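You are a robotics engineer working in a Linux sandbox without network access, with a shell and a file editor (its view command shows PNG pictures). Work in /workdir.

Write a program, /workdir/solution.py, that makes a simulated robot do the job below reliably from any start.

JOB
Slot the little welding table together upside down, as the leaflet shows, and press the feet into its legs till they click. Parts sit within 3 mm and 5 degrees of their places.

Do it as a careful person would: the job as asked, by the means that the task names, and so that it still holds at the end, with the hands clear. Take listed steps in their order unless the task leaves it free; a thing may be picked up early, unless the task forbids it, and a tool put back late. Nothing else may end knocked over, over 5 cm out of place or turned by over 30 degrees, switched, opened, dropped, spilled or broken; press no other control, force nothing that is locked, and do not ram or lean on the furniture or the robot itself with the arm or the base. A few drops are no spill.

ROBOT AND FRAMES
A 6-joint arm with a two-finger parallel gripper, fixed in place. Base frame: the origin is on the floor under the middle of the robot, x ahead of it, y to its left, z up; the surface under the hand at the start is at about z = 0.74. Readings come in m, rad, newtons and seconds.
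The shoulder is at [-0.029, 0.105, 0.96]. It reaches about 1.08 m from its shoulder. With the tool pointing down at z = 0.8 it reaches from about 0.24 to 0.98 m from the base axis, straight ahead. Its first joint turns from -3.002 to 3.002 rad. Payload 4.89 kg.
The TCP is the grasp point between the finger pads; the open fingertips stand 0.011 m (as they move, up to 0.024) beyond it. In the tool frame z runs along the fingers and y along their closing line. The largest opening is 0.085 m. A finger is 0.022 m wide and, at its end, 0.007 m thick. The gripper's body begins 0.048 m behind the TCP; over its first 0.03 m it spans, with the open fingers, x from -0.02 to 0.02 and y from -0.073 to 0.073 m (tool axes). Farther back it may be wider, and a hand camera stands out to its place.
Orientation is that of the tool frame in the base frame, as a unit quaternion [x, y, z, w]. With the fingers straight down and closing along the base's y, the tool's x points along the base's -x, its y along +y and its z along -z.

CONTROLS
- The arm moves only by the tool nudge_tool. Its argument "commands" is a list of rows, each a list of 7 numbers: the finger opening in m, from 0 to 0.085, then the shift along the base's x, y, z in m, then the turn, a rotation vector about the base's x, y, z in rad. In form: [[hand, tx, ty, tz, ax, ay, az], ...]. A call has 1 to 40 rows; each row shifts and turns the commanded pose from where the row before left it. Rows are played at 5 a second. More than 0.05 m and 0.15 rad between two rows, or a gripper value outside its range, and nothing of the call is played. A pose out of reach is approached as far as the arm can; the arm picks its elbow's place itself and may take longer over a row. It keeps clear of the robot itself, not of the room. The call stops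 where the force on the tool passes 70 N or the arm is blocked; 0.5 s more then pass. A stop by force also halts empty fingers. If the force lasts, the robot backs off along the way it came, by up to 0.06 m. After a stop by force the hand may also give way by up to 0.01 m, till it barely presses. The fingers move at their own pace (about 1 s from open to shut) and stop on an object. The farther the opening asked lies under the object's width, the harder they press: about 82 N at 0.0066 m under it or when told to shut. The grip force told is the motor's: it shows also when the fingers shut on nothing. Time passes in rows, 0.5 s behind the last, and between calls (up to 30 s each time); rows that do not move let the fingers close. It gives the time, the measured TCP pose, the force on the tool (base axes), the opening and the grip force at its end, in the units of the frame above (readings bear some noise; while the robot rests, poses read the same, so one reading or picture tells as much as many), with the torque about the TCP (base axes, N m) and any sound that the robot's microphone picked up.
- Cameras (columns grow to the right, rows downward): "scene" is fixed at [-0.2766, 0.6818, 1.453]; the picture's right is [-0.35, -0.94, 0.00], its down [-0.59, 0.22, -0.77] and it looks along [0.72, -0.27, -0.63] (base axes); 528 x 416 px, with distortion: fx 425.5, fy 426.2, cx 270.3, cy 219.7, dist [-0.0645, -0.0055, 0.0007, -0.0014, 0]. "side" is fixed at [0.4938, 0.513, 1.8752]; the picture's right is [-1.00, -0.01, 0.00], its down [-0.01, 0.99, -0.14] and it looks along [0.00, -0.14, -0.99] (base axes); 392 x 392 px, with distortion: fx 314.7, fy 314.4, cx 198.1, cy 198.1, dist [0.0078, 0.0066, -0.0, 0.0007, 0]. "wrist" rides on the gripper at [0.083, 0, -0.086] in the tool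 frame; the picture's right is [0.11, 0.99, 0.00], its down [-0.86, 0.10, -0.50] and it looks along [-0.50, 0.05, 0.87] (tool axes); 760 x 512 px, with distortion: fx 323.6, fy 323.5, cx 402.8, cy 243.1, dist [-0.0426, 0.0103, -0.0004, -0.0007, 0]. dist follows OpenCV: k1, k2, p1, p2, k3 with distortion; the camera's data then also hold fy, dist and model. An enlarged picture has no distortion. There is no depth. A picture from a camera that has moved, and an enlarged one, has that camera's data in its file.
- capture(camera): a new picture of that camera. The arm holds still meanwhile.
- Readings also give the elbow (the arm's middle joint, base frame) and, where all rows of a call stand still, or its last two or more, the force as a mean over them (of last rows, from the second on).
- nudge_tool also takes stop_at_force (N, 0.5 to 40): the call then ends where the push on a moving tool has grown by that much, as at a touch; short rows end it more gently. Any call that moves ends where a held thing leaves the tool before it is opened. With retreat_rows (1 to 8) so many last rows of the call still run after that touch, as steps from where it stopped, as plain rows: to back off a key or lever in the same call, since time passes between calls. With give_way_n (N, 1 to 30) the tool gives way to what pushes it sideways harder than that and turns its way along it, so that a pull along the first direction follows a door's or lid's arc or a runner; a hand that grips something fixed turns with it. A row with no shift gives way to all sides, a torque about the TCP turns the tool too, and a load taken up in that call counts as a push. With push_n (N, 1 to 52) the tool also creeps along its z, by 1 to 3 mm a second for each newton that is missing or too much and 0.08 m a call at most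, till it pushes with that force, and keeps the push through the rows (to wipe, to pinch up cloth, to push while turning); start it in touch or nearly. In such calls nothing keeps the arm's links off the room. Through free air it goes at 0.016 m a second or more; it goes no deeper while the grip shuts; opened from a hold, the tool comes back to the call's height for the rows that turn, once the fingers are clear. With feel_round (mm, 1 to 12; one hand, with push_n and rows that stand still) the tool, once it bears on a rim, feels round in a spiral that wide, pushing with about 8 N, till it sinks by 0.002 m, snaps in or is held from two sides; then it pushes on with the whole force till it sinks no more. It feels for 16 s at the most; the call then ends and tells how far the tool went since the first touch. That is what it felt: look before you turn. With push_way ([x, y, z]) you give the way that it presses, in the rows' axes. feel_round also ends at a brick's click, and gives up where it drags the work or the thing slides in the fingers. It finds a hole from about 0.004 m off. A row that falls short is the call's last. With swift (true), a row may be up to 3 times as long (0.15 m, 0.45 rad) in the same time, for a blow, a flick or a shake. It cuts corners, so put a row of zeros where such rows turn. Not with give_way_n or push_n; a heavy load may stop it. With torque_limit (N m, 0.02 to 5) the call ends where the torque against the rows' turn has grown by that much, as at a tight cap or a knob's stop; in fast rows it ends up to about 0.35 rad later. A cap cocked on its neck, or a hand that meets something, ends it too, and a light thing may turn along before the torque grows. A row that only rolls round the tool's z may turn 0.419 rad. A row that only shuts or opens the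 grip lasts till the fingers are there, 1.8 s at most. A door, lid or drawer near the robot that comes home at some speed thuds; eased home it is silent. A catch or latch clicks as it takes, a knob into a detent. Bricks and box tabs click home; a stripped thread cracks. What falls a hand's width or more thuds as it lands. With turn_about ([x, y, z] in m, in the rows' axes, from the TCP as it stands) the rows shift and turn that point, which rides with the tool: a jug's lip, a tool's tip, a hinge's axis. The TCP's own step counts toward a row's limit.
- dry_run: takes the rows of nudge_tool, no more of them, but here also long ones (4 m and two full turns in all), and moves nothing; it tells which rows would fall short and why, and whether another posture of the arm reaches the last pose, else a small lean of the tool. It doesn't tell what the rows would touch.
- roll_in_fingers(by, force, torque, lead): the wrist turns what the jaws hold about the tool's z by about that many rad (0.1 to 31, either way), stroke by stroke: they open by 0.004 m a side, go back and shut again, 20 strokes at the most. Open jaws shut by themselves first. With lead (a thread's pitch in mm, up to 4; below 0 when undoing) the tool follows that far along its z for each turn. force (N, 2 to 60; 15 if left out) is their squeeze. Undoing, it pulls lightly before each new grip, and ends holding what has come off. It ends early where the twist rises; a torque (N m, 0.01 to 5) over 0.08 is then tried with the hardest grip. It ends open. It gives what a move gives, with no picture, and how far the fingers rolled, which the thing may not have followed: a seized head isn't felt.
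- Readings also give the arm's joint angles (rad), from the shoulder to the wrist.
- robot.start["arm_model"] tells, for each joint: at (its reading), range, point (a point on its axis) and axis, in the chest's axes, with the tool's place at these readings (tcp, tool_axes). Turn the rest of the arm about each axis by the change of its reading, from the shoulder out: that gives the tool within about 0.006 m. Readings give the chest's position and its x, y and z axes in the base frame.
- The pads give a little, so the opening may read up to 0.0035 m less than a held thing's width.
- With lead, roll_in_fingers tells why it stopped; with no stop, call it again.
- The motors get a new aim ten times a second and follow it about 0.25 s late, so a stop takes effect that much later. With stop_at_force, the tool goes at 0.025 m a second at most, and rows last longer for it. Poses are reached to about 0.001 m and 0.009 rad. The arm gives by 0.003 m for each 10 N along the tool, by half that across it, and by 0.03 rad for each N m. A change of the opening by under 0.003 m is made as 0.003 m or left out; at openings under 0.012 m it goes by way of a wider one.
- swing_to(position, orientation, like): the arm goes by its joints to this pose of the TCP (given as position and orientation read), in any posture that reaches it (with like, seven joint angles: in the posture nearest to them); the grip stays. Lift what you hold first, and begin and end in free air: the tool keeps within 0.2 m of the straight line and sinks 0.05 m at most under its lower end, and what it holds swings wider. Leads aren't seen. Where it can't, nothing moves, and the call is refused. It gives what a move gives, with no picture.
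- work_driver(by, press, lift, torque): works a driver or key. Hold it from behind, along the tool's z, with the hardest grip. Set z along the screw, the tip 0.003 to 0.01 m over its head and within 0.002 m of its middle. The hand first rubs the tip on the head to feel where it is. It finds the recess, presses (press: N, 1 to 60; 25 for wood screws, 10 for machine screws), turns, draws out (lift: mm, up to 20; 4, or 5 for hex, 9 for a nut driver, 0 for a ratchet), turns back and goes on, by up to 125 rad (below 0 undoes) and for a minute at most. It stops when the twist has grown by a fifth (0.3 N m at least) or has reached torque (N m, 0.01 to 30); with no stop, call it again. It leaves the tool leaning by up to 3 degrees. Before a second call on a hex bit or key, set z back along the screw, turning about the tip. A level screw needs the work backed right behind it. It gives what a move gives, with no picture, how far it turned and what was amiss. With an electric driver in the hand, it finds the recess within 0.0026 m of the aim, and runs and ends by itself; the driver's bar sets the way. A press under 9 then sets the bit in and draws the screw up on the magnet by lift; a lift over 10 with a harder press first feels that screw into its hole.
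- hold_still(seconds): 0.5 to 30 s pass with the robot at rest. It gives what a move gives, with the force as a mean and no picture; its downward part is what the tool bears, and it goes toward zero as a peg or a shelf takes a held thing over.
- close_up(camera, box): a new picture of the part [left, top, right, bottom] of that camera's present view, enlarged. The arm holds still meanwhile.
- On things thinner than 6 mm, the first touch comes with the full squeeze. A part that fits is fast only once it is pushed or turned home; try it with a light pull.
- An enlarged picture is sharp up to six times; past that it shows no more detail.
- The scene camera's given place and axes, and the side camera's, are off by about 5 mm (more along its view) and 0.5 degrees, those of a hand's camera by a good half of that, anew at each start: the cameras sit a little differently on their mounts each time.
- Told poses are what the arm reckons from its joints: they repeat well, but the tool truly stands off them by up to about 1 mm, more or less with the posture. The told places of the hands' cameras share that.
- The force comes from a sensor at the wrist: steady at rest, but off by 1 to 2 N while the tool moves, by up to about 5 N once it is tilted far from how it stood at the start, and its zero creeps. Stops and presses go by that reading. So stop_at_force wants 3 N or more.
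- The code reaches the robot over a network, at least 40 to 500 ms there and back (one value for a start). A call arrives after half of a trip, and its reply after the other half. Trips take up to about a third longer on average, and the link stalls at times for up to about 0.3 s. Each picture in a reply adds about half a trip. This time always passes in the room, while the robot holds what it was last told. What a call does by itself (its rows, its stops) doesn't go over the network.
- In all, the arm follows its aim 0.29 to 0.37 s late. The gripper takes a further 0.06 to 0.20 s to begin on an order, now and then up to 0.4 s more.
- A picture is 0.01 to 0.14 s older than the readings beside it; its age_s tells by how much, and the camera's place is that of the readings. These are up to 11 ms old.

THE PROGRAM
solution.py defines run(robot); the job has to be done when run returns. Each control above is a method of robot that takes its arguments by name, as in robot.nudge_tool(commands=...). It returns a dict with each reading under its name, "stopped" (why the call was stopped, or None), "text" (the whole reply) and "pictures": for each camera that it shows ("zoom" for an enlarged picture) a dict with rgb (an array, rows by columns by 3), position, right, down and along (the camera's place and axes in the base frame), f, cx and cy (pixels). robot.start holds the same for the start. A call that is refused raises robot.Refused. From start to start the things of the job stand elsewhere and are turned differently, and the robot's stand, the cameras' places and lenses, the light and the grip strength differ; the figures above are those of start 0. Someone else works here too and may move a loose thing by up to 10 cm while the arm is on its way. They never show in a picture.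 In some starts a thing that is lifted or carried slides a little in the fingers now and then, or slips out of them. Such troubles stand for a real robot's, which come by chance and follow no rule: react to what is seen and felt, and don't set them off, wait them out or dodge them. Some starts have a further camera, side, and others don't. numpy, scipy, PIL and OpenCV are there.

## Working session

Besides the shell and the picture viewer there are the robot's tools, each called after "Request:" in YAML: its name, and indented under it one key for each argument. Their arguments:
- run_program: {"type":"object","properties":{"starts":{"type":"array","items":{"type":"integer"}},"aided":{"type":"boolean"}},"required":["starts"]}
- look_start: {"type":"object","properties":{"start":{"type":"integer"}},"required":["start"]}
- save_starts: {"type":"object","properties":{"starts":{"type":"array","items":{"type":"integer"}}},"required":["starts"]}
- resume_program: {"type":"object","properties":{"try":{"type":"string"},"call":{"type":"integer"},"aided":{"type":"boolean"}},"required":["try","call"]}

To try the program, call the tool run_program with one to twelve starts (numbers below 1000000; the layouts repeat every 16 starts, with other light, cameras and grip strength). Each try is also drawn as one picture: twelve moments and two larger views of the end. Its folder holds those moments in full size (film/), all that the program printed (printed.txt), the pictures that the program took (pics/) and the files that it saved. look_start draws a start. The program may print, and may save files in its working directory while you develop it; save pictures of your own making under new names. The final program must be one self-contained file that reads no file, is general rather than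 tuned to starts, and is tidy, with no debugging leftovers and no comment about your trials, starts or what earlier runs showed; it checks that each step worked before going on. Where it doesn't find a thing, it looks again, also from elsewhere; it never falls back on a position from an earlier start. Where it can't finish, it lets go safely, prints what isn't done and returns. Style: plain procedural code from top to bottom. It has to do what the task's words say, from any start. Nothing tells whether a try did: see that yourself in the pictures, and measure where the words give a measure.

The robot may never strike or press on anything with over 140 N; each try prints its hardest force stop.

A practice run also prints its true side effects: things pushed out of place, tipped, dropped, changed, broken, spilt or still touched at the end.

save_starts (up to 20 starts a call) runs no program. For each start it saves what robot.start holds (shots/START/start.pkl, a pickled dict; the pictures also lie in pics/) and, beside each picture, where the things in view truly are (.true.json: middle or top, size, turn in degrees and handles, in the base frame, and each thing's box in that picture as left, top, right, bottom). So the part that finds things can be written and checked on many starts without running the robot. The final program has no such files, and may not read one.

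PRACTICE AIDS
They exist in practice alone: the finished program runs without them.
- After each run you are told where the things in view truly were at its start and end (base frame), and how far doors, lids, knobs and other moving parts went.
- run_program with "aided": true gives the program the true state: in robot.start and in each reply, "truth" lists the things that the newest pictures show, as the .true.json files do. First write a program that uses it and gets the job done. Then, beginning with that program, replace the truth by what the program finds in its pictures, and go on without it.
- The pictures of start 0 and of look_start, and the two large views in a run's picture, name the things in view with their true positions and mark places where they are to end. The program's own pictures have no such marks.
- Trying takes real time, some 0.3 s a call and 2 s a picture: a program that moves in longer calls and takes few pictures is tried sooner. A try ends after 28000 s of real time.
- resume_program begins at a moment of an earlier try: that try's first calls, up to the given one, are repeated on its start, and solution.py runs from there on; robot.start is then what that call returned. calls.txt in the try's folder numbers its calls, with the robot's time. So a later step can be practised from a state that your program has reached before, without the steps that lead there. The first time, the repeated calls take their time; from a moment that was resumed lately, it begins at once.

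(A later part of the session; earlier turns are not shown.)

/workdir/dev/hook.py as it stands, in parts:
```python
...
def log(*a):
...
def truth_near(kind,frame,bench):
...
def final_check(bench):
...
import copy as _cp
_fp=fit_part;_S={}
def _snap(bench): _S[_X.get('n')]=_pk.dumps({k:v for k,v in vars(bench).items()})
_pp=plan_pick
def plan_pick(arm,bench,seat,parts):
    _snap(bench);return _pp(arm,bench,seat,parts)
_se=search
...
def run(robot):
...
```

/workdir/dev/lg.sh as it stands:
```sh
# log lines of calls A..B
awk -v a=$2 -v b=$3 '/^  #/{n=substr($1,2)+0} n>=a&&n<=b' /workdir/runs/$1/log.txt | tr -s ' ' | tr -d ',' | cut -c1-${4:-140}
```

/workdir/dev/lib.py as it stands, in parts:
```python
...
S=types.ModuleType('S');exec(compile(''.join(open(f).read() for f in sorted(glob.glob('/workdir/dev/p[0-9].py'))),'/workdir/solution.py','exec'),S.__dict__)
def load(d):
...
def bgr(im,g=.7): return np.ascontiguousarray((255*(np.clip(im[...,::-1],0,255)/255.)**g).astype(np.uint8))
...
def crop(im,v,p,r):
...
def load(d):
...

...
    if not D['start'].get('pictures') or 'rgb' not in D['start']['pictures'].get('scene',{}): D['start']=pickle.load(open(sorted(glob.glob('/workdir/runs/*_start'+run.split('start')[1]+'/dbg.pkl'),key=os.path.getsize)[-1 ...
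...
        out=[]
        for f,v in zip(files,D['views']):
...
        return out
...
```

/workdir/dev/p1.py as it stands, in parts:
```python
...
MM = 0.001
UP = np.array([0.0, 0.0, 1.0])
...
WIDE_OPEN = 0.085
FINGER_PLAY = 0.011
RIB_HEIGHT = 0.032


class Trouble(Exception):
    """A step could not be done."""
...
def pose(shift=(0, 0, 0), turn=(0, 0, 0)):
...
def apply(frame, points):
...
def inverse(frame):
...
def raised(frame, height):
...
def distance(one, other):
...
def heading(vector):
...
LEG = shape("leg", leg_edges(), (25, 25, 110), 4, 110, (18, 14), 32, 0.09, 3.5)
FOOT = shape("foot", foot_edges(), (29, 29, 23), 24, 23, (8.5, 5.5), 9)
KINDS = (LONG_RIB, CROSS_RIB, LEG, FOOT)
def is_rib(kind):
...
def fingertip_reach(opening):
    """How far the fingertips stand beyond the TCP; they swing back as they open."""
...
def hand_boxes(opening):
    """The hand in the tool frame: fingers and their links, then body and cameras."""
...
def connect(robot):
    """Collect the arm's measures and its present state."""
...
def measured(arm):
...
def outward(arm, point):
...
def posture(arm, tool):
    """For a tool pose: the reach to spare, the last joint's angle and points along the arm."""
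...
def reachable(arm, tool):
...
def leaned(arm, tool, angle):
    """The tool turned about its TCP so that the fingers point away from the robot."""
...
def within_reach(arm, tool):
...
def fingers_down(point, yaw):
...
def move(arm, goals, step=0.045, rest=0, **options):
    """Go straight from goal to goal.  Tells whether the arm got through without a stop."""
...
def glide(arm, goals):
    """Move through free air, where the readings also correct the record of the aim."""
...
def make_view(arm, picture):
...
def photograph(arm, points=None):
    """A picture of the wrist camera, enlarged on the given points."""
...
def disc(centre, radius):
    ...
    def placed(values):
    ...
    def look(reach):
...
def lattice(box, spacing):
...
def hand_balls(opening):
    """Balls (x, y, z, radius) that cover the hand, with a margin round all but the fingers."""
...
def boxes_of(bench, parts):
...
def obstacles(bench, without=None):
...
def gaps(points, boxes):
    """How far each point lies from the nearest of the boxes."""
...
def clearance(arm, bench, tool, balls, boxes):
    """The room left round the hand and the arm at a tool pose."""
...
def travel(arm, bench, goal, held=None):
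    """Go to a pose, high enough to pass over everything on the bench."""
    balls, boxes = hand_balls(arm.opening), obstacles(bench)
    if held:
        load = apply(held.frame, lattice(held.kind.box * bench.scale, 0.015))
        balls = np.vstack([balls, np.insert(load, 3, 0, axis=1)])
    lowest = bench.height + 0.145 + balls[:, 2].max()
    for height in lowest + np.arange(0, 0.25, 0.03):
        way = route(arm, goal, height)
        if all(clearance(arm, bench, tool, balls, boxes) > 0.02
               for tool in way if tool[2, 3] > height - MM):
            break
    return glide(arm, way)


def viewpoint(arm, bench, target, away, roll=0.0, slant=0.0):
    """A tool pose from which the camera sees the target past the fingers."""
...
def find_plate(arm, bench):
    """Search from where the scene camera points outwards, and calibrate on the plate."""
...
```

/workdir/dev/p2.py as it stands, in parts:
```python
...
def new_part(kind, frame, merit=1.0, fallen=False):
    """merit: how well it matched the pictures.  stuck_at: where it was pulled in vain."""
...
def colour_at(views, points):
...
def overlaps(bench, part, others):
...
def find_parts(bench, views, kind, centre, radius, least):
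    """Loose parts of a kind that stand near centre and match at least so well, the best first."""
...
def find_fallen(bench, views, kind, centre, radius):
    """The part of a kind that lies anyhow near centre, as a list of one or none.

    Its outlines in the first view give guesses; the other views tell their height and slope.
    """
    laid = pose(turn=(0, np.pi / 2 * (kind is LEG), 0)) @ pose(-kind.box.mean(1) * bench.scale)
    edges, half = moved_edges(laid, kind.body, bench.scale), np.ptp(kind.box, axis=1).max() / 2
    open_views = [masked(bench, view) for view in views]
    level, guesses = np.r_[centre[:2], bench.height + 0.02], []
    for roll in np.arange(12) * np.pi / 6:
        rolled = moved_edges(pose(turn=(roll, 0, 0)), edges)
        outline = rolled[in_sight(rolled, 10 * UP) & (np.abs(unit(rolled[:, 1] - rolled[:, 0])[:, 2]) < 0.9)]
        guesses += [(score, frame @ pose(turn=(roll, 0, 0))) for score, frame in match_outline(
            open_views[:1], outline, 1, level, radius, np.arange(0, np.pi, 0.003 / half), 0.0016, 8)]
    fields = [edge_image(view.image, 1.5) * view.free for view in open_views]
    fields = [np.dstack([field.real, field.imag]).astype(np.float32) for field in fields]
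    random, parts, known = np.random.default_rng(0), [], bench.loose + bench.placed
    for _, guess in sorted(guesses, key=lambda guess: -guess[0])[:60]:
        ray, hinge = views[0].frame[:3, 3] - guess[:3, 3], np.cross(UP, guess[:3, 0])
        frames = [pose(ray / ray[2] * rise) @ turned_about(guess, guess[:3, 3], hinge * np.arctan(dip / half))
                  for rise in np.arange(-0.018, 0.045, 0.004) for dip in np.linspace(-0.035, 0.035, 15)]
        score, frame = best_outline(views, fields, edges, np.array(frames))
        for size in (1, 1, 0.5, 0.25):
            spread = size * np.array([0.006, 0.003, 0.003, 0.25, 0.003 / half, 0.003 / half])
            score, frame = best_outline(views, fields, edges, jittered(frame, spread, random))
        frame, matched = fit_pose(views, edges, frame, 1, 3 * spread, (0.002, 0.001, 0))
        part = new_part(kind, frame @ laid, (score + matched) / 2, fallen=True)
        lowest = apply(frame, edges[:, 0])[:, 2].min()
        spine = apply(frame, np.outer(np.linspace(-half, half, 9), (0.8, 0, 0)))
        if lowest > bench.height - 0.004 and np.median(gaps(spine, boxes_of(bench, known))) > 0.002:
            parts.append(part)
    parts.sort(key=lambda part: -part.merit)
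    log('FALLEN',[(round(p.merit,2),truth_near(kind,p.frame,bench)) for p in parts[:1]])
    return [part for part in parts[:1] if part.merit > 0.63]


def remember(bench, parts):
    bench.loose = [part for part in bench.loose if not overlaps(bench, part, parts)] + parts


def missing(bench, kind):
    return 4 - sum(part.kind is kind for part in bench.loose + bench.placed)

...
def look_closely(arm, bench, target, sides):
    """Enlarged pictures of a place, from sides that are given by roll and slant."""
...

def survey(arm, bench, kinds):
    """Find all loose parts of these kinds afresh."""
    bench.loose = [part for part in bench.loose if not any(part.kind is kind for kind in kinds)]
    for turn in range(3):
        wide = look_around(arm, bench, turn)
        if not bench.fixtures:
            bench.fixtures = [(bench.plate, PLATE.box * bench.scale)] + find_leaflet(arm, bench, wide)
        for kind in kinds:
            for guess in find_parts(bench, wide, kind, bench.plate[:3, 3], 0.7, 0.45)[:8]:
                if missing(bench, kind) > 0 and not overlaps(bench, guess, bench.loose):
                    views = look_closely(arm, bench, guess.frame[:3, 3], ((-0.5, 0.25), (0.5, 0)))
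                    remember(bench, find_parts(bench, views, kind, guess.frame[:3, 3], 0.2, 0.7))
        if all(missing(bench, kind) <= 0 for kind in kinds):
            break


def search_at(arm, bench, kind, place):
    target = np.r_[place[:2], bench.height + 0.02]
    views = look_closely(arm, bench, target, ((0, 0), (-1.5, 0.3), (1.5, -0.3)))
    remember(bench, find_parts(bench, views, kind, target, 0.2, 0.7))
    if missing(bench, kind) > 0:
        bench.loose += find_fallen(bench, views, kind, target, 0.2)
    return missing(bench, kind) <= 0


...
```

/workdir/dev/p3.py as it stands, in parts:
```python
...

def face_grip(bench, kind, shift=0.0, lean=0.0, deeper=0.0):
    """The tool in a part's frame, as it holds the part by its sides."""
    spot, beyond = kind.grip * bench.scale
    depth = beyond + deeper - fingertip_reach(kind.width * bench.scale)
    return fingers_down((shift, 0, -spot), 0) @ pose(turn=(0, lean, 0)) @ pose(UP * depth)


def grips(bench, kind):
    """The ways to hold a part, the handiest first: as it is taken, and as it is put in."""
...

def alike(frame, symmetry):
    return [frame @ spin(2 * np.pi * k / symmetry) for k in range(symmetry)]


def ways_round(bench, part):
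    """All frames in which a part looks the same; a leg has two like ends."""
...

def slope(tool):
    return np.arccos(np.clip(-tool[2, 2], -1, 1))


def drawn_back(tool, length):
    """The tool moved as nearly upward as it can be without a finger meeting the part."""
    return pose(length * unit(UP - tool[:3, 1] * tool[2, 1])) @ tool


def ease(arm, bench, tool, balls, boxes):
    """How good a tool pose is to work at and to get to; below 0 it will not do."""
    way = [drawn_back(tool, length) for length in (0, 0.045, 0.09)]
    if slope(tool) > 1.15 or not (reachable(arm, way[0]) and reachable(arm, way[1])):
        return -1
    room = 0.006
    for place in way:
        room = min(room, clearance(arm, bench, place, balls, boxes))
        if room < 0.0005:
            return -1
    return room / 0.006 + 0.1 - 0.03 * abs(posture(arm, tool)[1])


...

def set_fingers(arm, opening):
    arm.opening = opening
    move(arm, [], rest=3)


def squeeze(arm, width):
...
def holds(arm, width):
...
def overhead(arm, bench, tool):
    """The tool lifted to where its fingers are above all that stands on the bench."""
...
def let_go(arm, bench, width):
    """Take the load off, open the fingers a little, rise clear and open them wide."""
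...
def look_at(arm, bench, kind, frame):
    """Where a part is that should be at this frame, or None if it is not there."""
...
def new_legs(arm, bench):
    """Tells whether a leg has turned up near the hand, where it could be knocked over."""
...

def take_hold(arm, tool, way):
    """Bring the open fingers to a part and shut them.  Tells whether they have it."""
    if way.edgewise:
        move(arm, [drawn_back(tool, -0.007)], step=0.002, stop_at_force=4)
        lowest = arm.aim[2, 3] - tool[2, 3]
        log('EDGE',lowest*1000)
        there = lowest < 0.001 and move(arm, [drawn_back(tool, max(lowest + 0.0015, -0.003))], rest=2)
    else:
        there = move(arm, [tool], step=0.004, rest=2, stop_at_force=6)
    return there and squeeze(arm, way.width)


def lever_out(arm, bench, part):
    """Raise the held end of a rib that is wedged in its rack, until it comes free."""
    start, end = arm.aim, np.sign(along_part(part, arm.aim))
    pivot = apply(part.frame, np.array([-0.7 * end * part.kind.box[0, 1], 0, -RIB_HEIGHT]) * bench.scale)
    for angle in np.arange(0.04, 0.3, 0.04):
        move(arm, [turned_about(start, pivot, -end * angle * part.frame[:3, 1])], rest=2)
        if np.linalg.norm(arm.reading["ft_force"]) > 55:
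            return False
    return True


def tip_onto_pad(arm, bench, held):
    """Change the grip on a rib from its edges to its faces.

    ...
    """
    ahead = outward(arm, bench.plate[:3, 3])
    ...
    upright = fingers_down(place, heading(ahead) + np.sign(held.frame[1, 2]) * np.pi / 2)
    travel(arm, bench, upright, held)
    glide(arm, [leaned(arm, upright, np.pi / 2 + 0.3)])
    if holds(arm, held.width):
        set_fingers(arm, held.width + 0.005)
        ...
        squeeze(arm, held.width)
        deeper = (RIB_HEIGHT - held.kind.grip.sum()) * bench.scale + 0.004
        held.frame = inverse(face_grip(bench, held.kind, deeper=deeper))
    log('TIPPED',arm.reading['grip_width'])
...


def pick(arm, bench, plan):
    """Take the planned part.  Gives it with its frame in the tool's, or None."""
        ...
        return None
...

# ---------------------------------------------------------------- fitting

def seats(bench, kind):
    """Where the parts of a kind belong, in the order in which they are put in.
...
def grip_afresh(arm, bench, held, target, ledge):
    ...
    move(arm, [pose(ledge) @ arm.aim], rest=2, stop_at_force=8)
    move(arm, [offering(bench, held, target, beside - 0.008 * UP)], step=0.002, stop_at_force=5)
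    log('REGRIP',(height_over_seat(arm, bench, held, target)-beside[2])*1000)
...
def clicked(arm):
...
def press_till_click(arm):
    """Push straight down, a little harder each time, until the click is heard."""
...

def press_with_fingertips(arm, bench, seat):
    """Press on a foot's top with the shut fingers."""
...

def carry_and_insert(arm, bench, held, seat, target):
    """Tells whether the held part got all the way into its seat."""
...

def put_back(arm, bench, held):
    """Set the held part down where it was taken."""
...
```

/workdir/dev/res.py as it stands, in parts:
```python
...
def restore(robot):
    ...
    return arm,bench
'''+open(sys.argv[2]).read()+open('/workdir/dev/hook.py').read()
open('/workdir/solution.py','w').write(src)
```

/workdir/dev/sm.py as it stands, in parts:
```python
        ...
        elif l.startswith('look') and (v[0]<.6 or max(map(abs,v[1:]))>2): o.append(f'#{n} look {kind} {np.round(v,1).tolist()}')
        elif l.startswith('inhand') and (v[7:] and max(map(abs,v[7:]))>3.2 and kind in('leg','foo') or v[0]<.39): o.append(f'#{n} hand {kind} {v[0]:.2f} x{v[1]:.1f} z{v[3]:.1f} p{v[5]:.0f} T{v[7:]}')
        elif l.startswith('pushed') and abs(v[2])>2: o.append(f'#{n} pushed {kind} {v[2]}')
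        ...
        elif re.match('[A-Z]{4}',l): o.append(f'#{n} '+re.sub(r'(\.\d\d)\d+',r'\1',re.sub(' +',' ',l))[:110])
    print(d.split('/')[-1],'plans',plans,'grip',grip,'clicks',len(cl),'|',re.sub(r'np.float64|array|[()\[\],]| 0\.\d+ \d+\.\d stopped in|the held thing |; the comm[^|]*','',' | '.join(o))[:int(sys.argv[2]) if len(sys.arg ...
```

```bash
cd /workdir
python3 - <<'E'
s=open('/workdir/dev/sm.py').read()
s=s.replace("' | '.join(o))","re.sub(r'np.float64|array|[()\\[\\],]| 0\\.\\d+ \\d+\\.\\d stopped in|the held thing |; the comm[^|]*','',' | '.join(o))[:int(sys.argv[2]) if len(sys.argv)>2 else 330])").replace("'clicks',cl","'clicks',len(cl)")
s=s.replace("(v[0]<.6 or max(map(abs,v[1:4]))>2.5 or abs(v[5])>30 or v[7:] and max(map(abs,v[7:]))>3.2)","(v[7:] and max(map(abs,v[7:]))>3.2 and kind in('leg','foo') or v[0]<.39)")
s=s.replace("re.sub(' +',' ',l)[:110]","re.sub(r'(\\.\\d\\d)\\d+',r'\\1',re.sub(' +',' ',l))[:110]")
open('/workdir/dev/sm.py','w').write(s)
s=open('/workdir/dev/lib.py').read()
s+='''
S.log=lambda *a:None;S.truth_near=lambda *a:''
def snap(run,n):
    d='/workdir/runs/'+run;D=pickle.load(open(d+'/dbg.pkl','rb'))
    if not D['start'].get('pictures') or 'rgb' not in D['start']['pictures'].get('scene',{}): D['start']=pickle.load(open(sorted(glob.glob('/workdir/runs/*_start'+run.split('start')[1]+'/dbg.pkl'),key=os.path.getsize)[-1],'rb'))['start']
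    arm=S.connect(N(start=D['start']));arm.mount_error=D['err'];b=N(**pickle.loads(D['snaps'][max(k for k in D['snaps'] if k<=n)]))
    for p in b.loose+b.placed: p.kind=[k for k in S.KINDS if k.name==p.kind.name][0]
    files=[f for f in sorted(glob.glob(d+'/pics/*.png'),key=lambda f:int(os.path.basename(f).split('_')[0])) if '/000_' not in f][-len(D['views']):]
    def views(a,z):
        out=[]
        for f,v in zip(files,D['views']):
            if a<=v['n']<=z:
                arm.reading={'grip_width':v['grip']};w=S.make_view(arm,dict(v['pic'],rgb=cv2.imread(f)[...,::-1]));w.n=v['n'];w.truth=v['truth'];out.append(w)
        return out
    return arm,b,views
'''
open('/workdir/dev/lib.py','w').write(s)
E
cat > dev/t9.py <<'E'
from lib import *
ims=[]
for run,n,a in(('015_start0',352,346),('015_start3',343,337),('015_start15',60,54),('015_start7',173,167),('015_start7',196,190),('015_start7',430,425)):
    arm,b,views=snap(run,a);V=views(a+1,n)
    kind=S.LEG if run[-2:] in('t0','t3') else S.LONG_RIB
    t=[t for t in V[0].truth if t['tilt']>20 and kind.name in t['name']]
    c=np.array(t[0]['centre']) if t else b.plate[:3,3]
    ims+=[cv2.resize(crop(bgr(v.lens['rgb']),v,c,.17),(400,400)) for v in V[:1]]
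    if n>190 and '7' in run: continue
    p=S.find_fallen(b,V,kind,c,.1);b.loose+=p;p=p[0]
    seat=S.seats(b,kind)[sum(q.kind is kind for q in b.placed)];R=[]
    for w in S.grips(b,kind):
        balls=S.hand_balls(w.width+S.FINGER_PLAY)
        for f in S.ways_round(b,p):
            tool=f@w.taking
            if S.slope(tool)<1.15: R.append((S.reachable(arm,tool),S.clearance(arm,b,tool,balls,S.obstacles(b,p))*1000,S.clearance(arm,b,tool,balls,[])*1000,S.ease(arm,b,tool,balls,S.obstacles(b,p)),S.slope(tool),max(S.ease(arm,b,t@w.fitting,balls,S.obstacles(b)) for t in S.alike(seat.frame,min(4,kind.symmetry)))))
    R=np.array(R);print(run,len(R),p.frame[2,:3]);print(R[np.argsort(-R[:,1]-100*R[:,0])][:3])
cv2.imwrite('/workdir/dev/a.png',np.vstack([np.hstack(ims[:3]),np.hstack(ims[3:])]))
E
cd dev && python3 t9.py
```

```text
015_start0 48 [ 1.   -0.01 -0.01]
[[  1.    -8.21   5.99  -1.     0.56   1.08]
 [  1.    -8.21   5.99  -1.     0.56   1.09]
 [  1.   -17.8   -3.31  -1.     0.56   1.08]]
015_start3 48 [-0.03 -1.    0.01]
[[ 1.   -1.78  2.8  -1.    0.58 -1.  ]
 [ 1.   -1.78  2.8  -1.    0.58 -1.  ]
 [ 1.   -5.    0.4  -1.    0.98  1.07]]
015_start15 6 [0. 1. 0.]
[[ 1.    0.33  3.65 -1.    0.    1.06]
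 [ 1.    0.33  3.65 -1.    0.    1.06]
 [ 1.    0.33  3.64 -1.    0.    1.06]]
015_start7 6 [ 0.   -1.    0.02]
[[ 1.    2.11  2.11  0.41  0.02 -1.  ]
 [ 1.    2.11  2.11  0.4   0.02 -1.  ]
 [ 1.    2.1   2.1   0.4   0.02 -1.  ]]
```

View /workdir/dev/a.png

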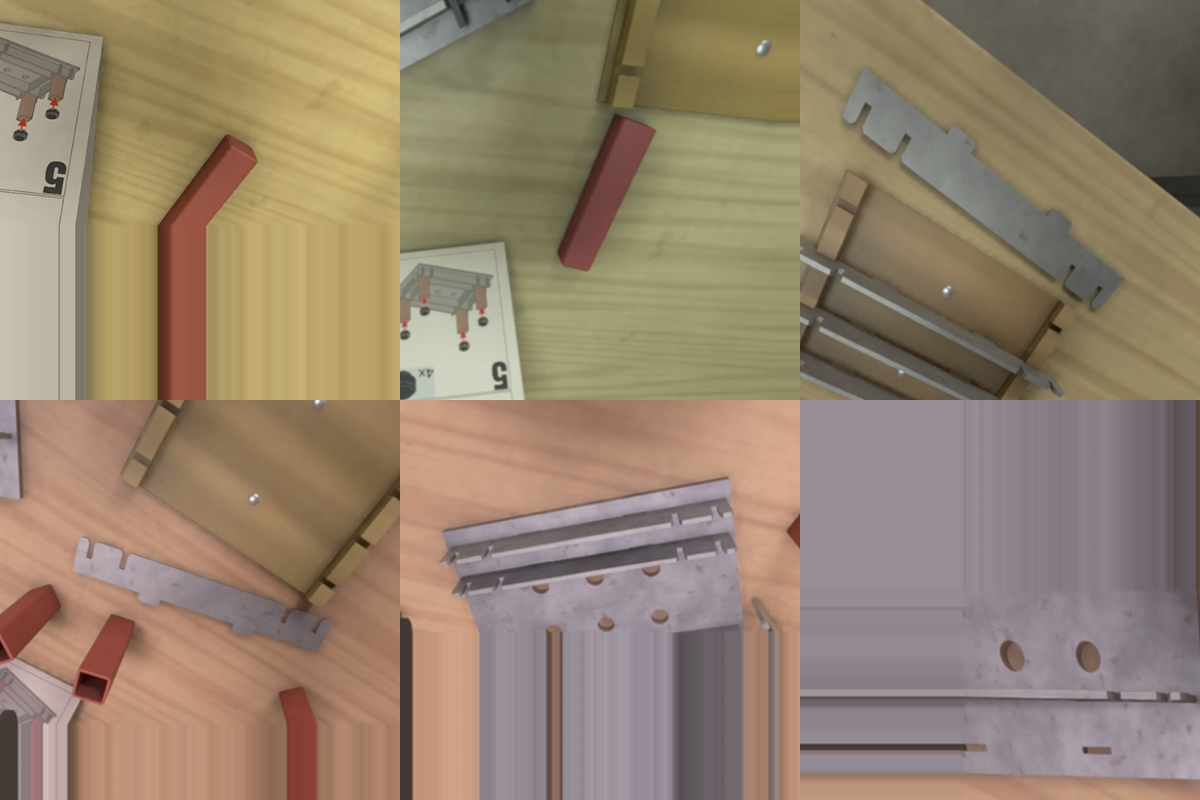

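```bash
cd /workdir && sh dev/lg.sh 015_start7 178 183 100 | grep -v picture; grep calib runs/015_start7/log.txt | tail -1 | cut -c1-90; sh dev/lg.sh 015_start14 139 140 120; sh dev/lg.sh 015_start9 290 299 100 | grep -v picture
```

```text
 #178 445.9 5 [0.3677 0.839 0.8212] [0.5 -0.1 0.4] [0.03 0.02 0.01] 0.0413 0.2 
 #179 452.4 27 [0.3677 0.8393 0.7721] [0.5 -0.5 1.2] [0.01 0.04 0.01] 0.0413 0.1 stopped in row 27: 
EDGE -2.3448
 #180 453.8 3 [0.3677 0.8392 0.7735] [0.7 0.0 0.0] [0.01 0.07 0.01] 0.0413 0.0 
 #181 455.7 3 [0.3677 0.8392 0.7736] [0.9 0.1 0.5] [0.02 0.09 0.03] 0.0296 35.6 
 #182 458.5 10 [0.3692 0.8401 0.8185] [0.7 -0.1 -1.8] [0.01 0.08 0.02] 0.0296 35.4 
 #183 461.2 31 [0.4106 0.7453 0.9837] [0.7 0.2 -0.1] [-0.05 0.09 0.0] 0.0211 0.0 stopped in row 10: 
calib 5 0.9967 [551.42 598.54 756.83] 156.7246 [0.4 0.4] 0.9327 [2.3  0.87 0.76] [-5.71 -2
 #139 315.0 3 [0.7686 0.032 0.7899] [0.6 -0.1 0.6] [-0.12 -0.02 0.04] 0.0036 64.1 
 #140 316.7 10 [0.7685 0.032 0.7901] [0.8 0.1 -2.7] [-0.12 -0.1 0.05] 0.0036 64.8 stopped in row 5: F ro 
STUCK [0.8 0.1 -2.7]
 #290 697.0 12 [0.6577 0.4842 0.8625] [-1.3 -1.0 -1.5] [0.17 -0.08 0.02] 0.0232 30.3 
touch -3.9924
 #291 700.7 13 [0.653 0.4845 0.8606] [3.7 -3.3 -0.6] [-0.13 -0.39 0.02] 0.0232 30.4 
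 #292 702.8 5 [0.6657 0.4816 0.8593] [-0.6 -0.6 -1.9] [0.05 -0.13 -0.04] 0.0232 30.7 
 #293 707.5 17 [0.6669 0.482 0.8371] [-0.5 -0.5 0.2] [0.17 -0.16 -0.01] 0.0232 30.7 stopped in row 1
pushed 0 0 -0.8794
 #294 708.8 1 [0.6662 0.4819 0.8369] [0.0 -0.4 1.6] [0.21 -0.19 0.01] 0.0232 30.6 
 #295 711.5 3 [0.6661 0.4818 0.8369] [-0.9 -0.5 -0.8] [0.12 -0.15 0.01] 0.0348 0.0 
 #296 713.2 3 [0.6661 0.4816 0.8805] [-0.5 -0.2 -1.4] [0.11 -0.09 -0.01] 0.0348 0.0 
 #297 714.9 3 [0.6658 0.4814 0.9038] [-0.9 -0.6 -1.4] [0.16 -0.17 -0.02] 0.0348 0.1 
 #298 717.4 3 [0.6655 0.4823 0.9038] [-0.5 -0.7 -0.8] [0.14 -0.1 -0.01] 0.0852 0.1 
look 0.4211 [ 0.06 -0.49 -0.16]
SEARCH leg
```

```bash
cd /workdir && python3 - <<'E'
s=open('dev/p1.py').read()
s=s.replace("lowest = bench.height + 0.145 + balls[:, 2].max()\n    for height in lowest + np.arange(0, 0.25, 0.03):",
 "lowest = bench.height + (0.045 if held else 0.145) + balls[:, 2].max()\n    for height in lowest + np.arange(0, 0.3, 0.015):")
s=s.replace('"""Go to a pose, high enough to pass over everything on the bench."""','"""Go to a pose over all that is in the way.  A part is carried no higher than need be."""')
open('dev/p1.py','w').write(s)

s=open('dev/p2.py').read()
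s=s.replace('''    """The part of a kind that lies anyhow near centre, as a list of one or none.
''','''    """The best match for a part that lies anyhow near centre.
''')
s=s.replace("    random, parts, known = np.random.default_rng(0), [], bench.loose + bench.placed\n","    random, parts = np.random.default_rng(0), [new_part(kind, pose(level), merit=0)]\n")
s=s.replace("np.median(gaps(spine, boxes_of(bench, known))) > 0.002","np.median(gaps(spine, obstacles(bench))) > 0.0008")
a=s.index("    parts.sort(key=lambda part: -part.merit)\n    log(");b=s.index("\n\ndef remember")
s=s[:a]+'''    best = max(parts, key=lambda part: part.merit)
    log('FALLEN' if best.merit>.6 else 'fallen',best.merit,truth_near(kind,best.frame,bench))
    return best
'''+s[b:]
a=s.index("def search_at")
s=s[:a]+'''def middle_of(bench, part):
    return apply(part.frame, part.kind.box.mean(1) * bench.scale)


def search_at(arm, bench, kind, place):
    """Look for a missing part near a place; a faint match off to the side gets a second look."""
    guesses = []
    while missing(bench, kind) > 0 and len(guesses) < 2:
        target = np.r_[place[:2], bench.height + 0.02]
        views = look_closely(arm, bench, target, ((0, 0), (-1.5, 0.3), (1.5, -0.3)))
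        remember(bench, find_parts(bench, views, kind, target, 0.2, 0.7))
        if missing(bench, kind) > 0:
            guesses.append(find_fallen(bench, views, kind, target, 0.2))
            place = middle_of(bench, guesses[-1])
            if guesses[-1].merit > 0.72:
                bench.loose.append(guesses[-1])
            if guesses[-1].merit < 0.5 or np.hypot(*(place - target)[:2]) < 0.04:
                break
    return guesses


def search(arm, bench, kind, place):
    """Find a part that was moved or has fallen: first where it was last, then farther off."""
    log('SEARCH',kind.name)
    guesses = search_at(arm, bench, kind, place)
    if missing(bench, kind) > 0:
        log('WIDER')
        survey(arm, bench, [kind], 1)
    for spot in disc(place, 0.2)[::3]:
        guesses += search_at(arm, bench, kind, spot)
    if missing(bench, kind) > 0:
        best = max(guesses, key=lambda guess: guess.merit)
        if best.merit > 0.58:
            bench.loose.append(best)
        else:
            survey(arm, bench, [kind], 3)
'''
s=s.replace('''def survey(arm, bench, kinds):
    """Find all loose parts of these kinds afresh."""
    bench.loose = [part for part in bench.loose if not any(part.kind is kind for kind in kinds)]
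    for turn in range(3):''','''def survey(arm, bench, kinds, turns):
    """Look over the whole bench for standing parts of these kinds."""
    for turn in range(turns):''')
s=s.replace("bench.loose = [part for part in bench.loose if not overlaps(bench, part, parts)] + parts","bench.loose = [part for part in bench.loose if not overlaps(bench, part, parts)] + parts\n\n\ndef forget(bench, part):\n    bench.loose = [other for other in bench.loose if other is not part]")
open('dev/p2.py','w').write(s)

s=open('dev/p3.py').read()
def put(a,b,new):
    global s
    i=s.index(a);j=s.index(b,i) if b else len(s);s=s[:i]+new+s[j:]
put("def face_grip","def alike",'''def face_grip(bench, kind, along=0.0, down=0.0, lean=0.0, deeper=0.0):
    """The tool in a part's frame, as it holds the part by its sides."""
    spot = np.array([along, 0, -kind.grip[0] - down]) * bench.scale
    depth = (kind.grip[1] + deeper) * bench.scale - fingertip_reach(kind.width * bench.scale)
    return fingers_down(spot, 0) @ pose(turn=(0, lean, 0)) @ pose(UP * depth)


def edge_grip(bench, along, yaw, depth):
    """The tool in the frame of a rib that lies flat, as it holds the rib by its edges."""
    height = RIB_HEIGHT * bench.scale
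    face = pose((along * bench.scale, 0, -height / 2), (-np.pi / 2, 0, 0))
    return face @ fingers_down(UP * (fingertip_reach(height) - depth), yaw)


def new_grip(cost, width, taking, putting=None, edgewise=False):
    """taking, putting: the tool in the part's frame as it takes the part and as it puts it down."""
    return SimpleNamespace(cost=cost, width=width, taking=taking, edgewise=edgewise,
                           putting=taking if putting is None else putting)


def face_grips(bench, kind):
    """All ways to hold a part by its sides that keep it clear of the palm and the camera."""
    if is_rib(kind):
        spots = [(along * MM, 0) for along in (0, 20, -20, 40, -40, 55, -55, 72, -72)]
    else:
        spots = [(0, 0), (0, 0.037 if kind is LEG else 0.0035)]
    most = 10 if is_rib(kind) else 31
    body = [np.array([(-20, 20), (-40, 40), (-100, -32)]) * MM, *hand_boxes(0)[10:]]
    points, grips = lattice(kind.box * bench.scale, 0.008), []
    for lean in sorted(np.arange(-most, most + 1) * 0.1, key=abs):
        for (along, down), shallow in product(spots, (0, 1)):
            tool = face_grip(bench, kind, along, down, lean, shallow * (0.003 - kind.grip[1]))
            if gaps(points, [(tool, box) for box in body]).min() > 0.004:
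                cost = 8 * abs(along) + 0.3 * (down > 0) * (abs(lean) < 0.6) + 0.5 * shallow
                grips.append(new_grip(cost, kind.width * bench.scale, tool))
    return grips


def fitting_grips(bench, kind):
    """The grips that lead to the seat.  A flat rib must allow a deep one at its middle."""
    return face_grips(bench, kind) + [
        new_grip(0.6, RIB_HEIGHT * bench.scale, edge_grip(bench, 0, yaw, 0.013), face_grip(bench, kind), True)
        for yaw in (0, np.pi) if is_rib(kind)]


def shifting_grips(bench, kind):
    """The grips that will do to bring a fallen part to a handier place."""
    if not is_rib(kind):
        return face_grips(bench, kind)
    return [new_grip(12 * abs(along), RIB_HEIGHT * bench.scale, edge_grip(bench, along, yaw, 0), None, True)
            for along in np.array([0, 20, -20, 70, -70, 85, -85, 110, -110]) * MM
            for yaw in (0, np.pi) if abs(along) < kind.box[0, 1]]


''')
put("def slope","def drawn_back","")
put("def ease","def set_fingers",'''def ease(arm, bench, tool, balls, boxes, least):
    """How good a tool pose is to work at and to get to: up to 1, or UNFIT if not over least."""
    slope = np.arccos(np.clip(-tool[2, 2], -1, 1))
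    cost, room = 0.6 * slope ** 2 + 0.2 * slope, 0.006
    if slope > 1.15 or 1 - cost < least:
        return UNFIT
    way = [drawn_back(tool, length) for length in (0, 0.045, 0.09)]
    if not (reachable(arm, way[0]) and reachable(arm, way[1])):
        return UNFIT
    for place in way:
        room = min(room, clearance(arm, bench, place, balls, boxes))
        if room < 0.0005:
            return UNFIT
    return room / 0.006 - cost - 0.03 * abs(posture(arm, tool)[1])


def along_part(part, tool):
    """How far from a part's middle the pads take it."""
    return apply(inverse(part.frame) @ tool, 0.013 * UP)[0]


def worth_trying(part, tool):
    """A rib that was stuck is taken near an end, and not where it was pulled last."""
    if not part.stuck_at:
        return True
    place = along_part(part, tool)
    return abs(place) > 0.062 and abs(place - part.stuck_at[-1]) > 0.01


def plan_move(arm, bench, parts, grips, targets, base=None):
    """Choose the part, the grip and the target that leave the most room at both ends."""
    takes = [(part, frame, obstacles(bench, part)) for part in parts for frame in ways_round(bench, part)]
    hands = {width: hand_balls(width + FINGER_PLAY) for width in {grip.width for grip in grips}}
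    plan, best, around_target = None, -5, obstacles(bench, base)
    for grip in grips if takes and targets else ():
        balls, least = hands[grip.width], best + grip.cost
        taking = [ease(arm, bench, frame @ grip.taking, balls, boxes, least - 1)
                  if worth_trying(part, frame @ grip.taking) else UNFIT for part, frame, boxes in takes]
        putting = [ease(arm, bench, target @ grip.putting, balls, around_target, least - max(taking))
                   for target in targets]
        if max(taking) + max(putting) > least:
            best = max(taking) + max(putting) - grip.cost
            part, frame, _ = takes[np.argmax(taking)]
            plan = SimpleNamespace(part=part, frame=frame, grip=grip, target=targets[np.argmax(putting)])
    if parts: log('PLAN',parts[0].kind.name,plan and np.r_[best,plan.frame[:3,3]*1000,plan.grip.taking[0,2],plan.grip.taking[0,3]*1000])
    return plan


''')
put("def take_hold","def lever_out",'''def take_hold(arm, tool, grip):
    """Bring the open fingers to a part and shut them.  Tells whether they have it.

    Beside a flat rib they feel for what it lies on, and stay just clear of that.
    """
    if grip.edgewise:
        move(arm, [drawn_back(tool, -0.006)], step=0.002, stop_at_force=4)
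        lowest = arm.aim[2, 3] - tool[2, 3]
        log('EDGE',lowest*1000)
        there = move(arm, [drawn_back(tool, max(lowest + 0.0015, -0.003))], rest=2)
    else:
        there = move(arm, [tool], step=0.004, rest=2, stop_at_force=6)
    return there and squeeze(arm, grip.width)


''')
s=s.replace("deeper = (RIB_HEIGHT - held.kind.grip.sum()) * bench.scale + 0.004\n        held.frame = inverse(face_grip(bench, held.kind, deeper=deeper))",
 "top = held.frame[2, 3] - held.width / 2 - RIB_HEIGHT * bench.scale\n        held.frame = inverse(fingers_down(top * UP, 0))")
put("def pick","\n\n# ---------------------------------------------------------------- fitting",'''def lift(arm, bench, part, width):
    """Raise the gripped part from where it lies.  Tells whether it gave way."""
    if part.stuck_at and not lever_out(arm, bench, part):
        return False
    return move(arm, [drawn_back(arm.aim, 0.04)], step=0.005, stop_at_force=30) or not holds(arm, width)


def pick(arm, bench, plan):
    """Take the planned part.  Gives it with its frame in the tool's, or None."""
    part, grip = plan.part, plan.grip
    travel(arm, bench, overhead(arm, bench, drawn_back(plan.frame @ grip.taking, 0.045)))
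    frame = look_at(arm, bench, part.kind, plan.frame)
    if new_legs(arm, bench) and frame is not None:
        return None
    forget(bench, part)
    if frame is None:
        return None
    set_fingers(arm, grip.width + FINGER_PLAY)
    glide(arm, [drawn_back(frame @ grip.taking, 0.045)])
    if take_hold(arm, frame @ grip.taking, grip):
        held = SimpleNamespace(kind=part.kind, frame=inverse(grip.taking), width=grip.width,
                               grip=grip.putting, source=arm.aim, askew=part.fallen or bool(part.stuck_at))
        held.frame[[0, 2], 3] = (inverse(measured(arm)) @ frame)[[0, 2], 3]
        if lift(arm, bench, part, grip.width):
            return held
        log('STUCK')
        move(arm, [held.source], step=0.005)
        if is_rib(part.kind) and not grip.edgewise:
            part.stuck_at.append(along_part(part, held.source))
            bench.loose.append(part)
    let_go(arm, bench, grip.width)
    return None


def set_down(arm, bench, held, tool):
    if holds(arm, held.width) and travel(arm, bench, drawn_back(tool, 0.03), held):
        move(arm, [drawn_back(tool, -0.004)], step=0.002, stop_at_force=5)


def touch_with_fingertips(arm, bench, point, yaw):
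    """Set the shut fingers on a thing from above."""
    tool = min((within_reach(arm, fingers_down(point + 0.06 * UP, yaw + turn)) for turn in (0, np.pi)),
               key=lambda tool: abs(posture(arm, tool)[1]))
    tool = pose(point - apply(tool, UP * fingertip_reach(0))) @ tool
    set_fingers(arm, 0)
    travel(arm, bench, raised(tool, 0.05))
    move(arm, [raised(tool, -0.02)], step=0.002, stop_at_force=12)


def withdraw(arm, bench):
    move(arm, [raised(arm.aim, 0.04)], step=0.015)
    glide(arm, [overhead(arm, bench, arm.aim)])
    set_fingers(arm, WIDE_OPEN)


# ---------------------------------------------------------------- fallen parts

def handy_places(arm, bench, part):
    """Poses in which a fallen part is easier to take: on the combs, or on a free spot."""
    kind, here, boxes = part.kind, middle_of(bench, part), obstacles(bench, part)
    points = lattice(kind.box * bench.scale, 0.008)
    if is_rib(kind):
        flat = pose(np.array([0, -RIB_HEIGHT / 2, kind.width / 2 - COMB_DEPTH]) * bench.scale, (np.pi / 2, 0, 0))
        places = [frame @ flat for slot in bench.slots for frame in alike(slot, 2)]
        places = [place for place in places if gaps(apply(raised(place, 0.004), points), boxes).min() > 0.003]
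        return sorted(places, key=lambda place: np.linalg.norm(place[:3, 3] - here))[:6]
    spots = np.array([np.r_[(a + b)[:2] / 2, bench.height] for a, b in product(bench.spots, repeat=2)])
    spots = spots[[reachable(arm, fingers_down(spot + 0.2 * UP, heading(-outward(arm, spot)))) for spot in spots]]
    room = np.minimum(gaps(spots + 0.02 * UP, boxes), 0.1)
    spot = spots[np.argmax(room - 0.05 * np.linalg.norm(spots - here, axis=1))]
    places = []
    for facing in alike(pose(spot, UP * heading(outward(arm, spot))), 8):
        for tilt in np.arange(0, np.arccos(np.clip(part.frame[2, 2], -1, 1)) + 0.8, np.pi / 2):
            place = facing @ pose(turn=(0, tilt, 0)) @ pose(-kind.box.mean(1) * bench.scale)
            places.append(raised(place, bench.height - apply(place, points)[:, 2].min()))
    return places


def plan_shift(arm, bench, part):
    """A move of a fallen part to a handy place, where it is to end as nearly upright as it can."""
    places, grips = handy_places(arm, bench, part), shifting_grips(bench, part.kind)
    for upright in (1, 0, -1):
        plan = plan_move(arm, bench, [part], grips, [place for place in places if round(place[2, 2]) == upright])
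        if plan:
            return plan
    return None


def shift_part(arm, bench, plan):
    """Carry out a planned shift.  Gives the place at which the part was last."""
    held = pick(arm, bench, plan)
    if not held:
        return middle_of(bench, plan.part)
    set_down(arm, bench, held, plan.target @ inverse(held.frame))
    place = apply(arm.aim @ held.frame, held.kind.box.mean(1))
    log('SHIFTED',holds(arm,held.width),round(plan.target[2,2]))
    let_go(arm, bench, held.width)
    return place


def drag_part(arm, bench, part):
    """Press on a part that cannot be gripped and draw it toward the most room."""
    place, boxes = middle_of(bench, part), obstacles(bench, part)
    points = apply(raised(part.frame, 0.01), lattice(part.kind.box * bench.scale, 0.015))
    shift = max(disc(0 * UP, 0.02), key=lambda shift: np.minimum(gaps(points + shift / 2, boxes), 0.02).mean())
    log('DRAG',shift*1000)
    touch_with_fingertips(arm, bench, place, heading(part.frame[:3, 0]))
    move(arm, [raised(arm.aim, -0.004)], rest=1)
    move(arm, [pose(shift) @ arm.aim], step=0.003, stop_at_force=25)
    withdraw(arm, bench)
    forget(bench, part)
    return place
''')
s=s.replace("beside - 0.008 * UP)], step","beside - 0.02 * UP)], step")
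put("def press_with_fingertips","def carry_and_insert",'''def press_home(arm, bench, seat):
    """Press a foot that has not clicked yet with the shut fingers."""
    top = seat.frame[:3, 3]
    for _ in range(2):
        if not clicked(arm):
            touch_with_fingertips(arm, bench, top, heading(outward(arm, top)))
            press_till_click(arm)
            withdraw(arm, bench)
    return clicked(arm)


''')
put("def put_back",None,'''def seen_in_seat(arm, bench, seat):
    """Where the part in a seat is, or None.  If it does not show, look from elsewhere."""
    frame = look_at(arm, bench, seat.kind, seat.frame)
    for roll in (-0.8, 0.8):
        if frame is None:
            travel(arm, bench, viewpoint(arm, bench, seat.frame[:3, 3], 0.25, roll))
            frame = look_at(arm, bench, seat.kind, seat.frame)
    return frame


def seat_part(arm, bench, plan, seat):
    """Carry out a plan that leads to the seat.  Gives the place at which the part was last."""
    held = pick(arm, bench, plan)
    if not held:
        return middle_of(bench, plan.part)
    if plan.grip.edgewise:
        tip_onto_pad(arm, bench, held)
    home = carry_and_insert(arm, bench, held, seat, plan.target)
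    if home and seat.kind is FOOT:
        press_till_click(arm)
    if not home:
        log('PUTBACK' if holds(arm,held.width) else 'LOST',seat.kind.name,arm.aim[2,3]-bench.height)
        set_down(arm, bench, held, held.source)
    place = arm.aim[:3, 3]
    let_go(arm, bench, held.width)
    frame = seen_in_seat(arm, bench, seat) if np.hypot(*(place - seat.frame[:3, 3])[:2]) < 0.09 else None
    if frame is not None and home:
        bench.placed.append(new_part(seat.kind, seat.frame))
        new_legs(arm, bench)
    elif frame is not None:
        bench.loose.append(new_part(seat.kind, frame, fallen=True))
    return place


def fill_seat(arm, bench, seat):
    """Get a part into this seat, going after any that has been moved or has slipped away."""
    kind, count, arm.heard = seat.kind, len(bench.placed), ""
    grips, targets = fitting_grips(bench, kind), alike(seat.frame, min(kind.symmetry, 4))
    for _ in range(10):
        fallen = [part for part in bench.loose if part.kind is kind and part.fallen]
        standing = [part for part in bench.loose if part.kind is kind and not part.fallen]
        if any(distance(part.frame, bench.plate) < 0.13 for part in fallen):
            standing = []
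        if plan := plan_move(arm, bench, fallen, grips, targets, seat.base):
            place = seat_part(arm, bench, plan, seat)
        elif fallen and (plan := plan_shift(arm, bench, fallen[0])):
            place = shift_part(arm, bench, plan)
        elif plan := plan_move(arm, bench, standing, grips, targets, seat.base):
            place = seat_part(arm, bench, plan, seat)
        elif fallen or standing:
            place = drag_part(arm, bench, (fallen + standing)[0])
        else:
            raise Trouble(f"a {kind.name} was not found")
        if len(bench.placed) > count:
            return
        if missing(bench, kind) > 0:
            search(arm, bench, kind, place)
    raise Trouble(f"a {kind.name} could not be put into its place")


def note_racks(bench):
    """The racks lie under the ribs: a base, and a comb near each end."""
    for rib in [part for part in bench.loose if is_rib(part.kind)]:
        bench.slots.append(rib.frame)
        half = rib.kind.box[0, 1]
        for left, right, depth in ((-0.84, 0.84, 0.039), (-0.77, -0.55, COMB_DEPTH), (0.55, 0.77, COMB_DEPTH)):
            box = np.array([(left * half, right * half), (-0.022, 0.022), (-rib.kind.top, -depth)])
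            bench.fixtures.append((rib.frame, box * bench.scale))


def run(robot):
    arm = connect(robot)
    bench = SimpleNamespace(loose=[], placed=[], fixtures=[], slots=[])
    views = find_plate(arm, bench)
    bench.steel = colour_at(views, apply(bench.plate, disc(0 * UP, 0.07)))
    survey(arm, bench, KINDS, 3)
    bench.spots = [part.frame[:3, 3] for part in bench.loose]
    note_racks(bench)
    for kind in KINDS:
        for seat in seats(bench, kind):
            fill_seat(arm, bench, seat)
            if kind is FOOT:
                press_home(arm, bench, seat)
    travel(arm, bench, viewpoint(arm, bench, bench.plate[:3, 3], 0.4))
    log('DONE');photograph(arm);final_check(bench)
''')
s=s.replace('''    travel(arm, bench, upright, held)
    glide(arm, [leaned(arm, upright, np.pi / 2 + 0.3)])
''','''    if not (holds(arm, held.width) and travel(arm, bench, raised(upright, -0.28), held)):
        return
    glide(arm, [upright, leaned(arm, upright, np.pi / 2 + 0.3)])
''')
open('dev/p3.py','w').write(s)
s=open('dev/p1.py').read()
s=s.replace("RIB_HEIGHT = 0.032\n","RIB_HEIGHT = 0.032\nCOMB_DEPTH = 0.023\nUNFIT = -99\n")
open('dev/p1.py','w').write(s)
s=open('dev/hook.py').read()
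s=s.replace("_fp=fit_part;","").replace("_pp=plan_pick\ndef plan_pick(arm,bench,seat,parts):\n    _snap(bench);return _pp(arm,bench,seat,parts)","_pp=plan_move\ndef plan_move(arm,bench,*a):\n    _snap(bench);return _pp(arm,bench,*a)")
open('dev/hook.py','w').write(s)
E
cat > dev/x3.py <<'E'
def run(robot):
    arm,bench=restore(robot)
    if not hasattr(bench,'slots'):
        bench.slots=[f for f,b in bench.fixtures[2::3]];bench.spots=[f[:3,3] for f in bench.slots]+[p.frame[:3,3] for p in bench.loose]
        for f,b in bench.fixtures[2::3]: b[2,1]=-.039*bench.scale
    kind=KINDS[len(bench.placed)//4]
    p=arm.aim[:3,3].copy();search(arm,bench,kind,p)
    while any(q.fallen for q in bench.loose if q.kind is kind):
        fill_seat(arm,bench,seats(bench,kind)[len(bench.placed)%4])
    photograph(arm);final_check(bench)
E
python3 dev/res.py 015_start15 dev/x3.py 54; python3 --version
```

```text
Python 3.13.15
```

Request:
resume_program:
  try: "015_start15"
  call: 54
  aided: true

```text
start 15: the program ran to its end; ended at 336 s after 66 calls; force stops 0; side effects: none; picture: runs/016_start15/film.png
truly, at the start (base frame, m): long rib middle [0.225, 0.659, 0.764], turned -46.0 degrees; cross rib middle [0.628, 0.328, 0.768], turned -46.0 degrees; table leg middle [0.227, 0.872, 0.795], turned -73.0 degrees; long rib middle [0.255, 0.688, 0.764], turned -46.0 degrees; cross rib middle [0.657, 0.298, 0.768], turned -46.0 degrees; table leg middle [0.325, 0.824, 0.795], turned -47.0 degrees; long rib middle [0.285, 0.716, 0.764], turned -46.0 degrees; cross rib middle [0.685, 0.268, 0.768], turned -46.0 degrees; table leg middle [0.388, 0.774, 0.795], turned -33.0 degrees; long rib middle [0.315, 0.745, 0.764], turned -46.0 degrees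; cross rib middle [0.714, 0.238, 0.768], turned -46.0 degrees; table leg middle [0.444, 0.71, 0.795], turned -40.0 degrees; rubber foot middle [0.41, 0.431, 0.75], turned 166.0 degrees; rubber foot middle [0.475, 0.327, 0.75], turned -11.0 degrees; rubber foot middle [0.567, 0.349, 0.75], turned 7.0 degrees; rubber foot middle [0.743, 0.489, 0.75], turned -118.0 degrees
truly, at the end (base frame, m): long rib middle [0.483, 0.491, 0.759], turned 134.0 degrees; cross rib middle [0.628, 0.328, 0.768], turned -46.0 degrees; table leg middle [0.227, 0.872, 0.795], turned -73.0 degrees; long rib middle [0.255, 0.688, 0.764], turned -46.0 degrees; cross rib middle [0.657, 0.298, 0.768], turned -46.0 degrees; table leg middle [0.325, 0.824, 0.795], turned -47.0 degrees; long rib middle [0.285, 0.716, 0.764], turned -46.0 degrees; cross rib middle [0.685, 0.268, 0.768], turned -46.0 degrees; table leg middle [0.388, 0.774, 0.795], turned -33.0 degrees; long rib middle [0.315, 0.745, 0.764], turned -46.0 degrees; cross rib middle [0.714, 0.238, 0.768], turned -46.0 degrees; table leg middle [0.444, 0.71, 0.795], turned -40.0 degrees; rubber foot middle [0.41, 0.431, 0.75], turned 166.0 degrees; rubber foot middle [0.475, 0.327, 0.75], turned -11.0 degrees; rubber foot middle [0.567, 0.349, 0.75], turned 7.0 degrees; rubber foot middle [0.743, 0.489, 0.75], turned -118.0 degrees
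```

```bash
cd /workdir && python3 dev/sm.py 016 700; python3 dev/res.py 015_start0 dev/x3.py 346
```

```text
016_start15 plans 4 grip 82.5 clicks 0 | #1 SEARCH long rib | #7 FALLEN 0.90  0.1 -0.3 -0.7 90.  | #7 plan lon  | #7 plan lon  | #7 plan lon 0.94 0.0 0 | #13 EDGE -2.45 | #18 SHIFTED True 0 | #23 SEARCH long rib | #29 FALLEN 0.86 -0. -1. -0.2 90.  | #29 plan lon 0.86 0.0 0 | #35 EDGE -5.99 | #42 TIPPED 0.00 | #48 REGRIP 12.12 | #66 FINAL 0.2 0. 0.4 0. 
```

Request:
resume_program:
  try: "015_start0"
  call: 346
  aided: true

```text
start 0: the program ran to its end; ended at 1358 s after 173 calls; force stops 0; side effects: none; picture: runs/017_start0/film.png
truly, at the start (base frame, m): long rib middle [0.299, 0.649, 0.767], turned -56.0 degrees; cross rib middle [0.64, 0.256, 0.771], turned -56.0 degrees; table leg middle [0.451, 0.839, 0.799], turned -50.0 degrees; long rib middle [0.336, 0.668, 0.767], turned -56.0 degrees; cross rib middle [0.663, 0.221, 0.771], turned -56.0 degrees; table leg middle [0.538, 0.771, 0.799], turned -72.0 degrees; long rib middle [0.369, 0.696, 0.767], turned -56.0 degrees; cross rib middle [0.687, 0.186, 0.771], turned -56.0 degrees; table leg middle [0.484, 0.71, 0.799], turned -99.0 degrees; long rib middle [0.4, 0.725, 0.767], turned -56.0 degrees; cross rib middle [0.711, 0.151, 0.771], turned -56.0 degrees; table leg middle [0.538, 0.716, 0.799], turned -90.0 degrees; rubber foot middle [0.57, 0.106, 0.753], turned -139.0 degrees; rubber foot middle [0.848, 0.292, 0.753], turned -128.0 degrees; rubber foot middle [0.468, 0.272, 0.753], turned -39.0 degrees; rubber foot middle [0.883, 0.201, 0.753], turned -137.0 degrees
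truly, at the end (base frame, m): long rib middle [0.569, 0.412, 0.762], turned 146.0 degrees; cross rib middle [0.531, 0.497, 0.766], turned -35.0 degrees; table leg middle [0.451, 0.839, 0.799], turned -50.0 degrees; long rib middle [0.552, 0.386, 0.762], turned 146.0 degrees; cross rib middle [0.504, 0.515, 0.766], turned -34.0 degrees; table leg middle [0.644, 0.794, 0.754], turned 115.0 degrees; long rib middle [0.624, 0.492, 0.762], turned 146.0 degrees; cross rib middle [0.663, 0.406, 0.766], turned -34.0 degrees; table leg middle [0.481, 0.453, 0.807], turned -35.0 degrees; long rib middle [0.642, 0.518, 0.762], turned 146.0 degrees; cross rib middle [0.689, 0.389, 0.766], turned -35.0 degrees; table leg middle [0.554, 0.559, 0.807], turned -125.0 degrees; rubber foot middle [0.57, 0.106, 0.753], turned -139.0 degrees; rubber foot middle [0.848, 0.292, 0.753], turned -128.0 degrees; rubber foot middle [0.468, 0.272, 0.753], turned -39.0 degrees; rubber foot middle [0.883, 0.201, 0.753], turned -137.0 degrees
)
<run_path>.Trouble: a leg could not be put into its place
```

```bash
cd /workdir && python3 dev/sm.py 017 700
```

```text
017_start0 plans 10 grip 0.2 clicks 0 | #1 SEARCH leg | #7 FALLEN 0.77  0.6 0.4 0.6 90.  | #7 plan leg 0.31 0.89 -18 | #9 look leg 0.0 -0.2 0.2 -0.2 | #10 SEARCH leg | #16 FALLEN 0.81  0.2 0.9 0.6 90.  | #16 plan leg 0.3 0.89 -18 | #18 look leg 0.0 0.1 -0.2 0.2 | #19 SEARCH leg | #25 FALLEN 0.79 -0.5 0.3 0.2 90.  | #25 plan leg 0.31 0.89 -18 | #27 look leg 0.0 -0.0 -0.0 0.0 | #28 SEARCH leg | #34 FALLEN 0.81 -0.8 0.3 0.3 90.  | #34 plan leg 0.31 0.89 -18 | #36 look leg 0.0 0.2 -0.0 0.1 | #37 SEARCH leg | #43 WIDER | #77 FALLEN 0.67 -0.6 -0.6 -0.4 90.  | #83 FALLEN 0.84  0.3 1.2 0.6 90.  | #83 plan leg 0.31 0.89 -18 | #85 look leg 0.0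 0.2 0.1 0.0 | #86 SEARCH leg | #92 FALLEN 0.82 -0.9 0.2 0.5 90.  | #92 plan leg 0.31 0.89 -18 | #9
```

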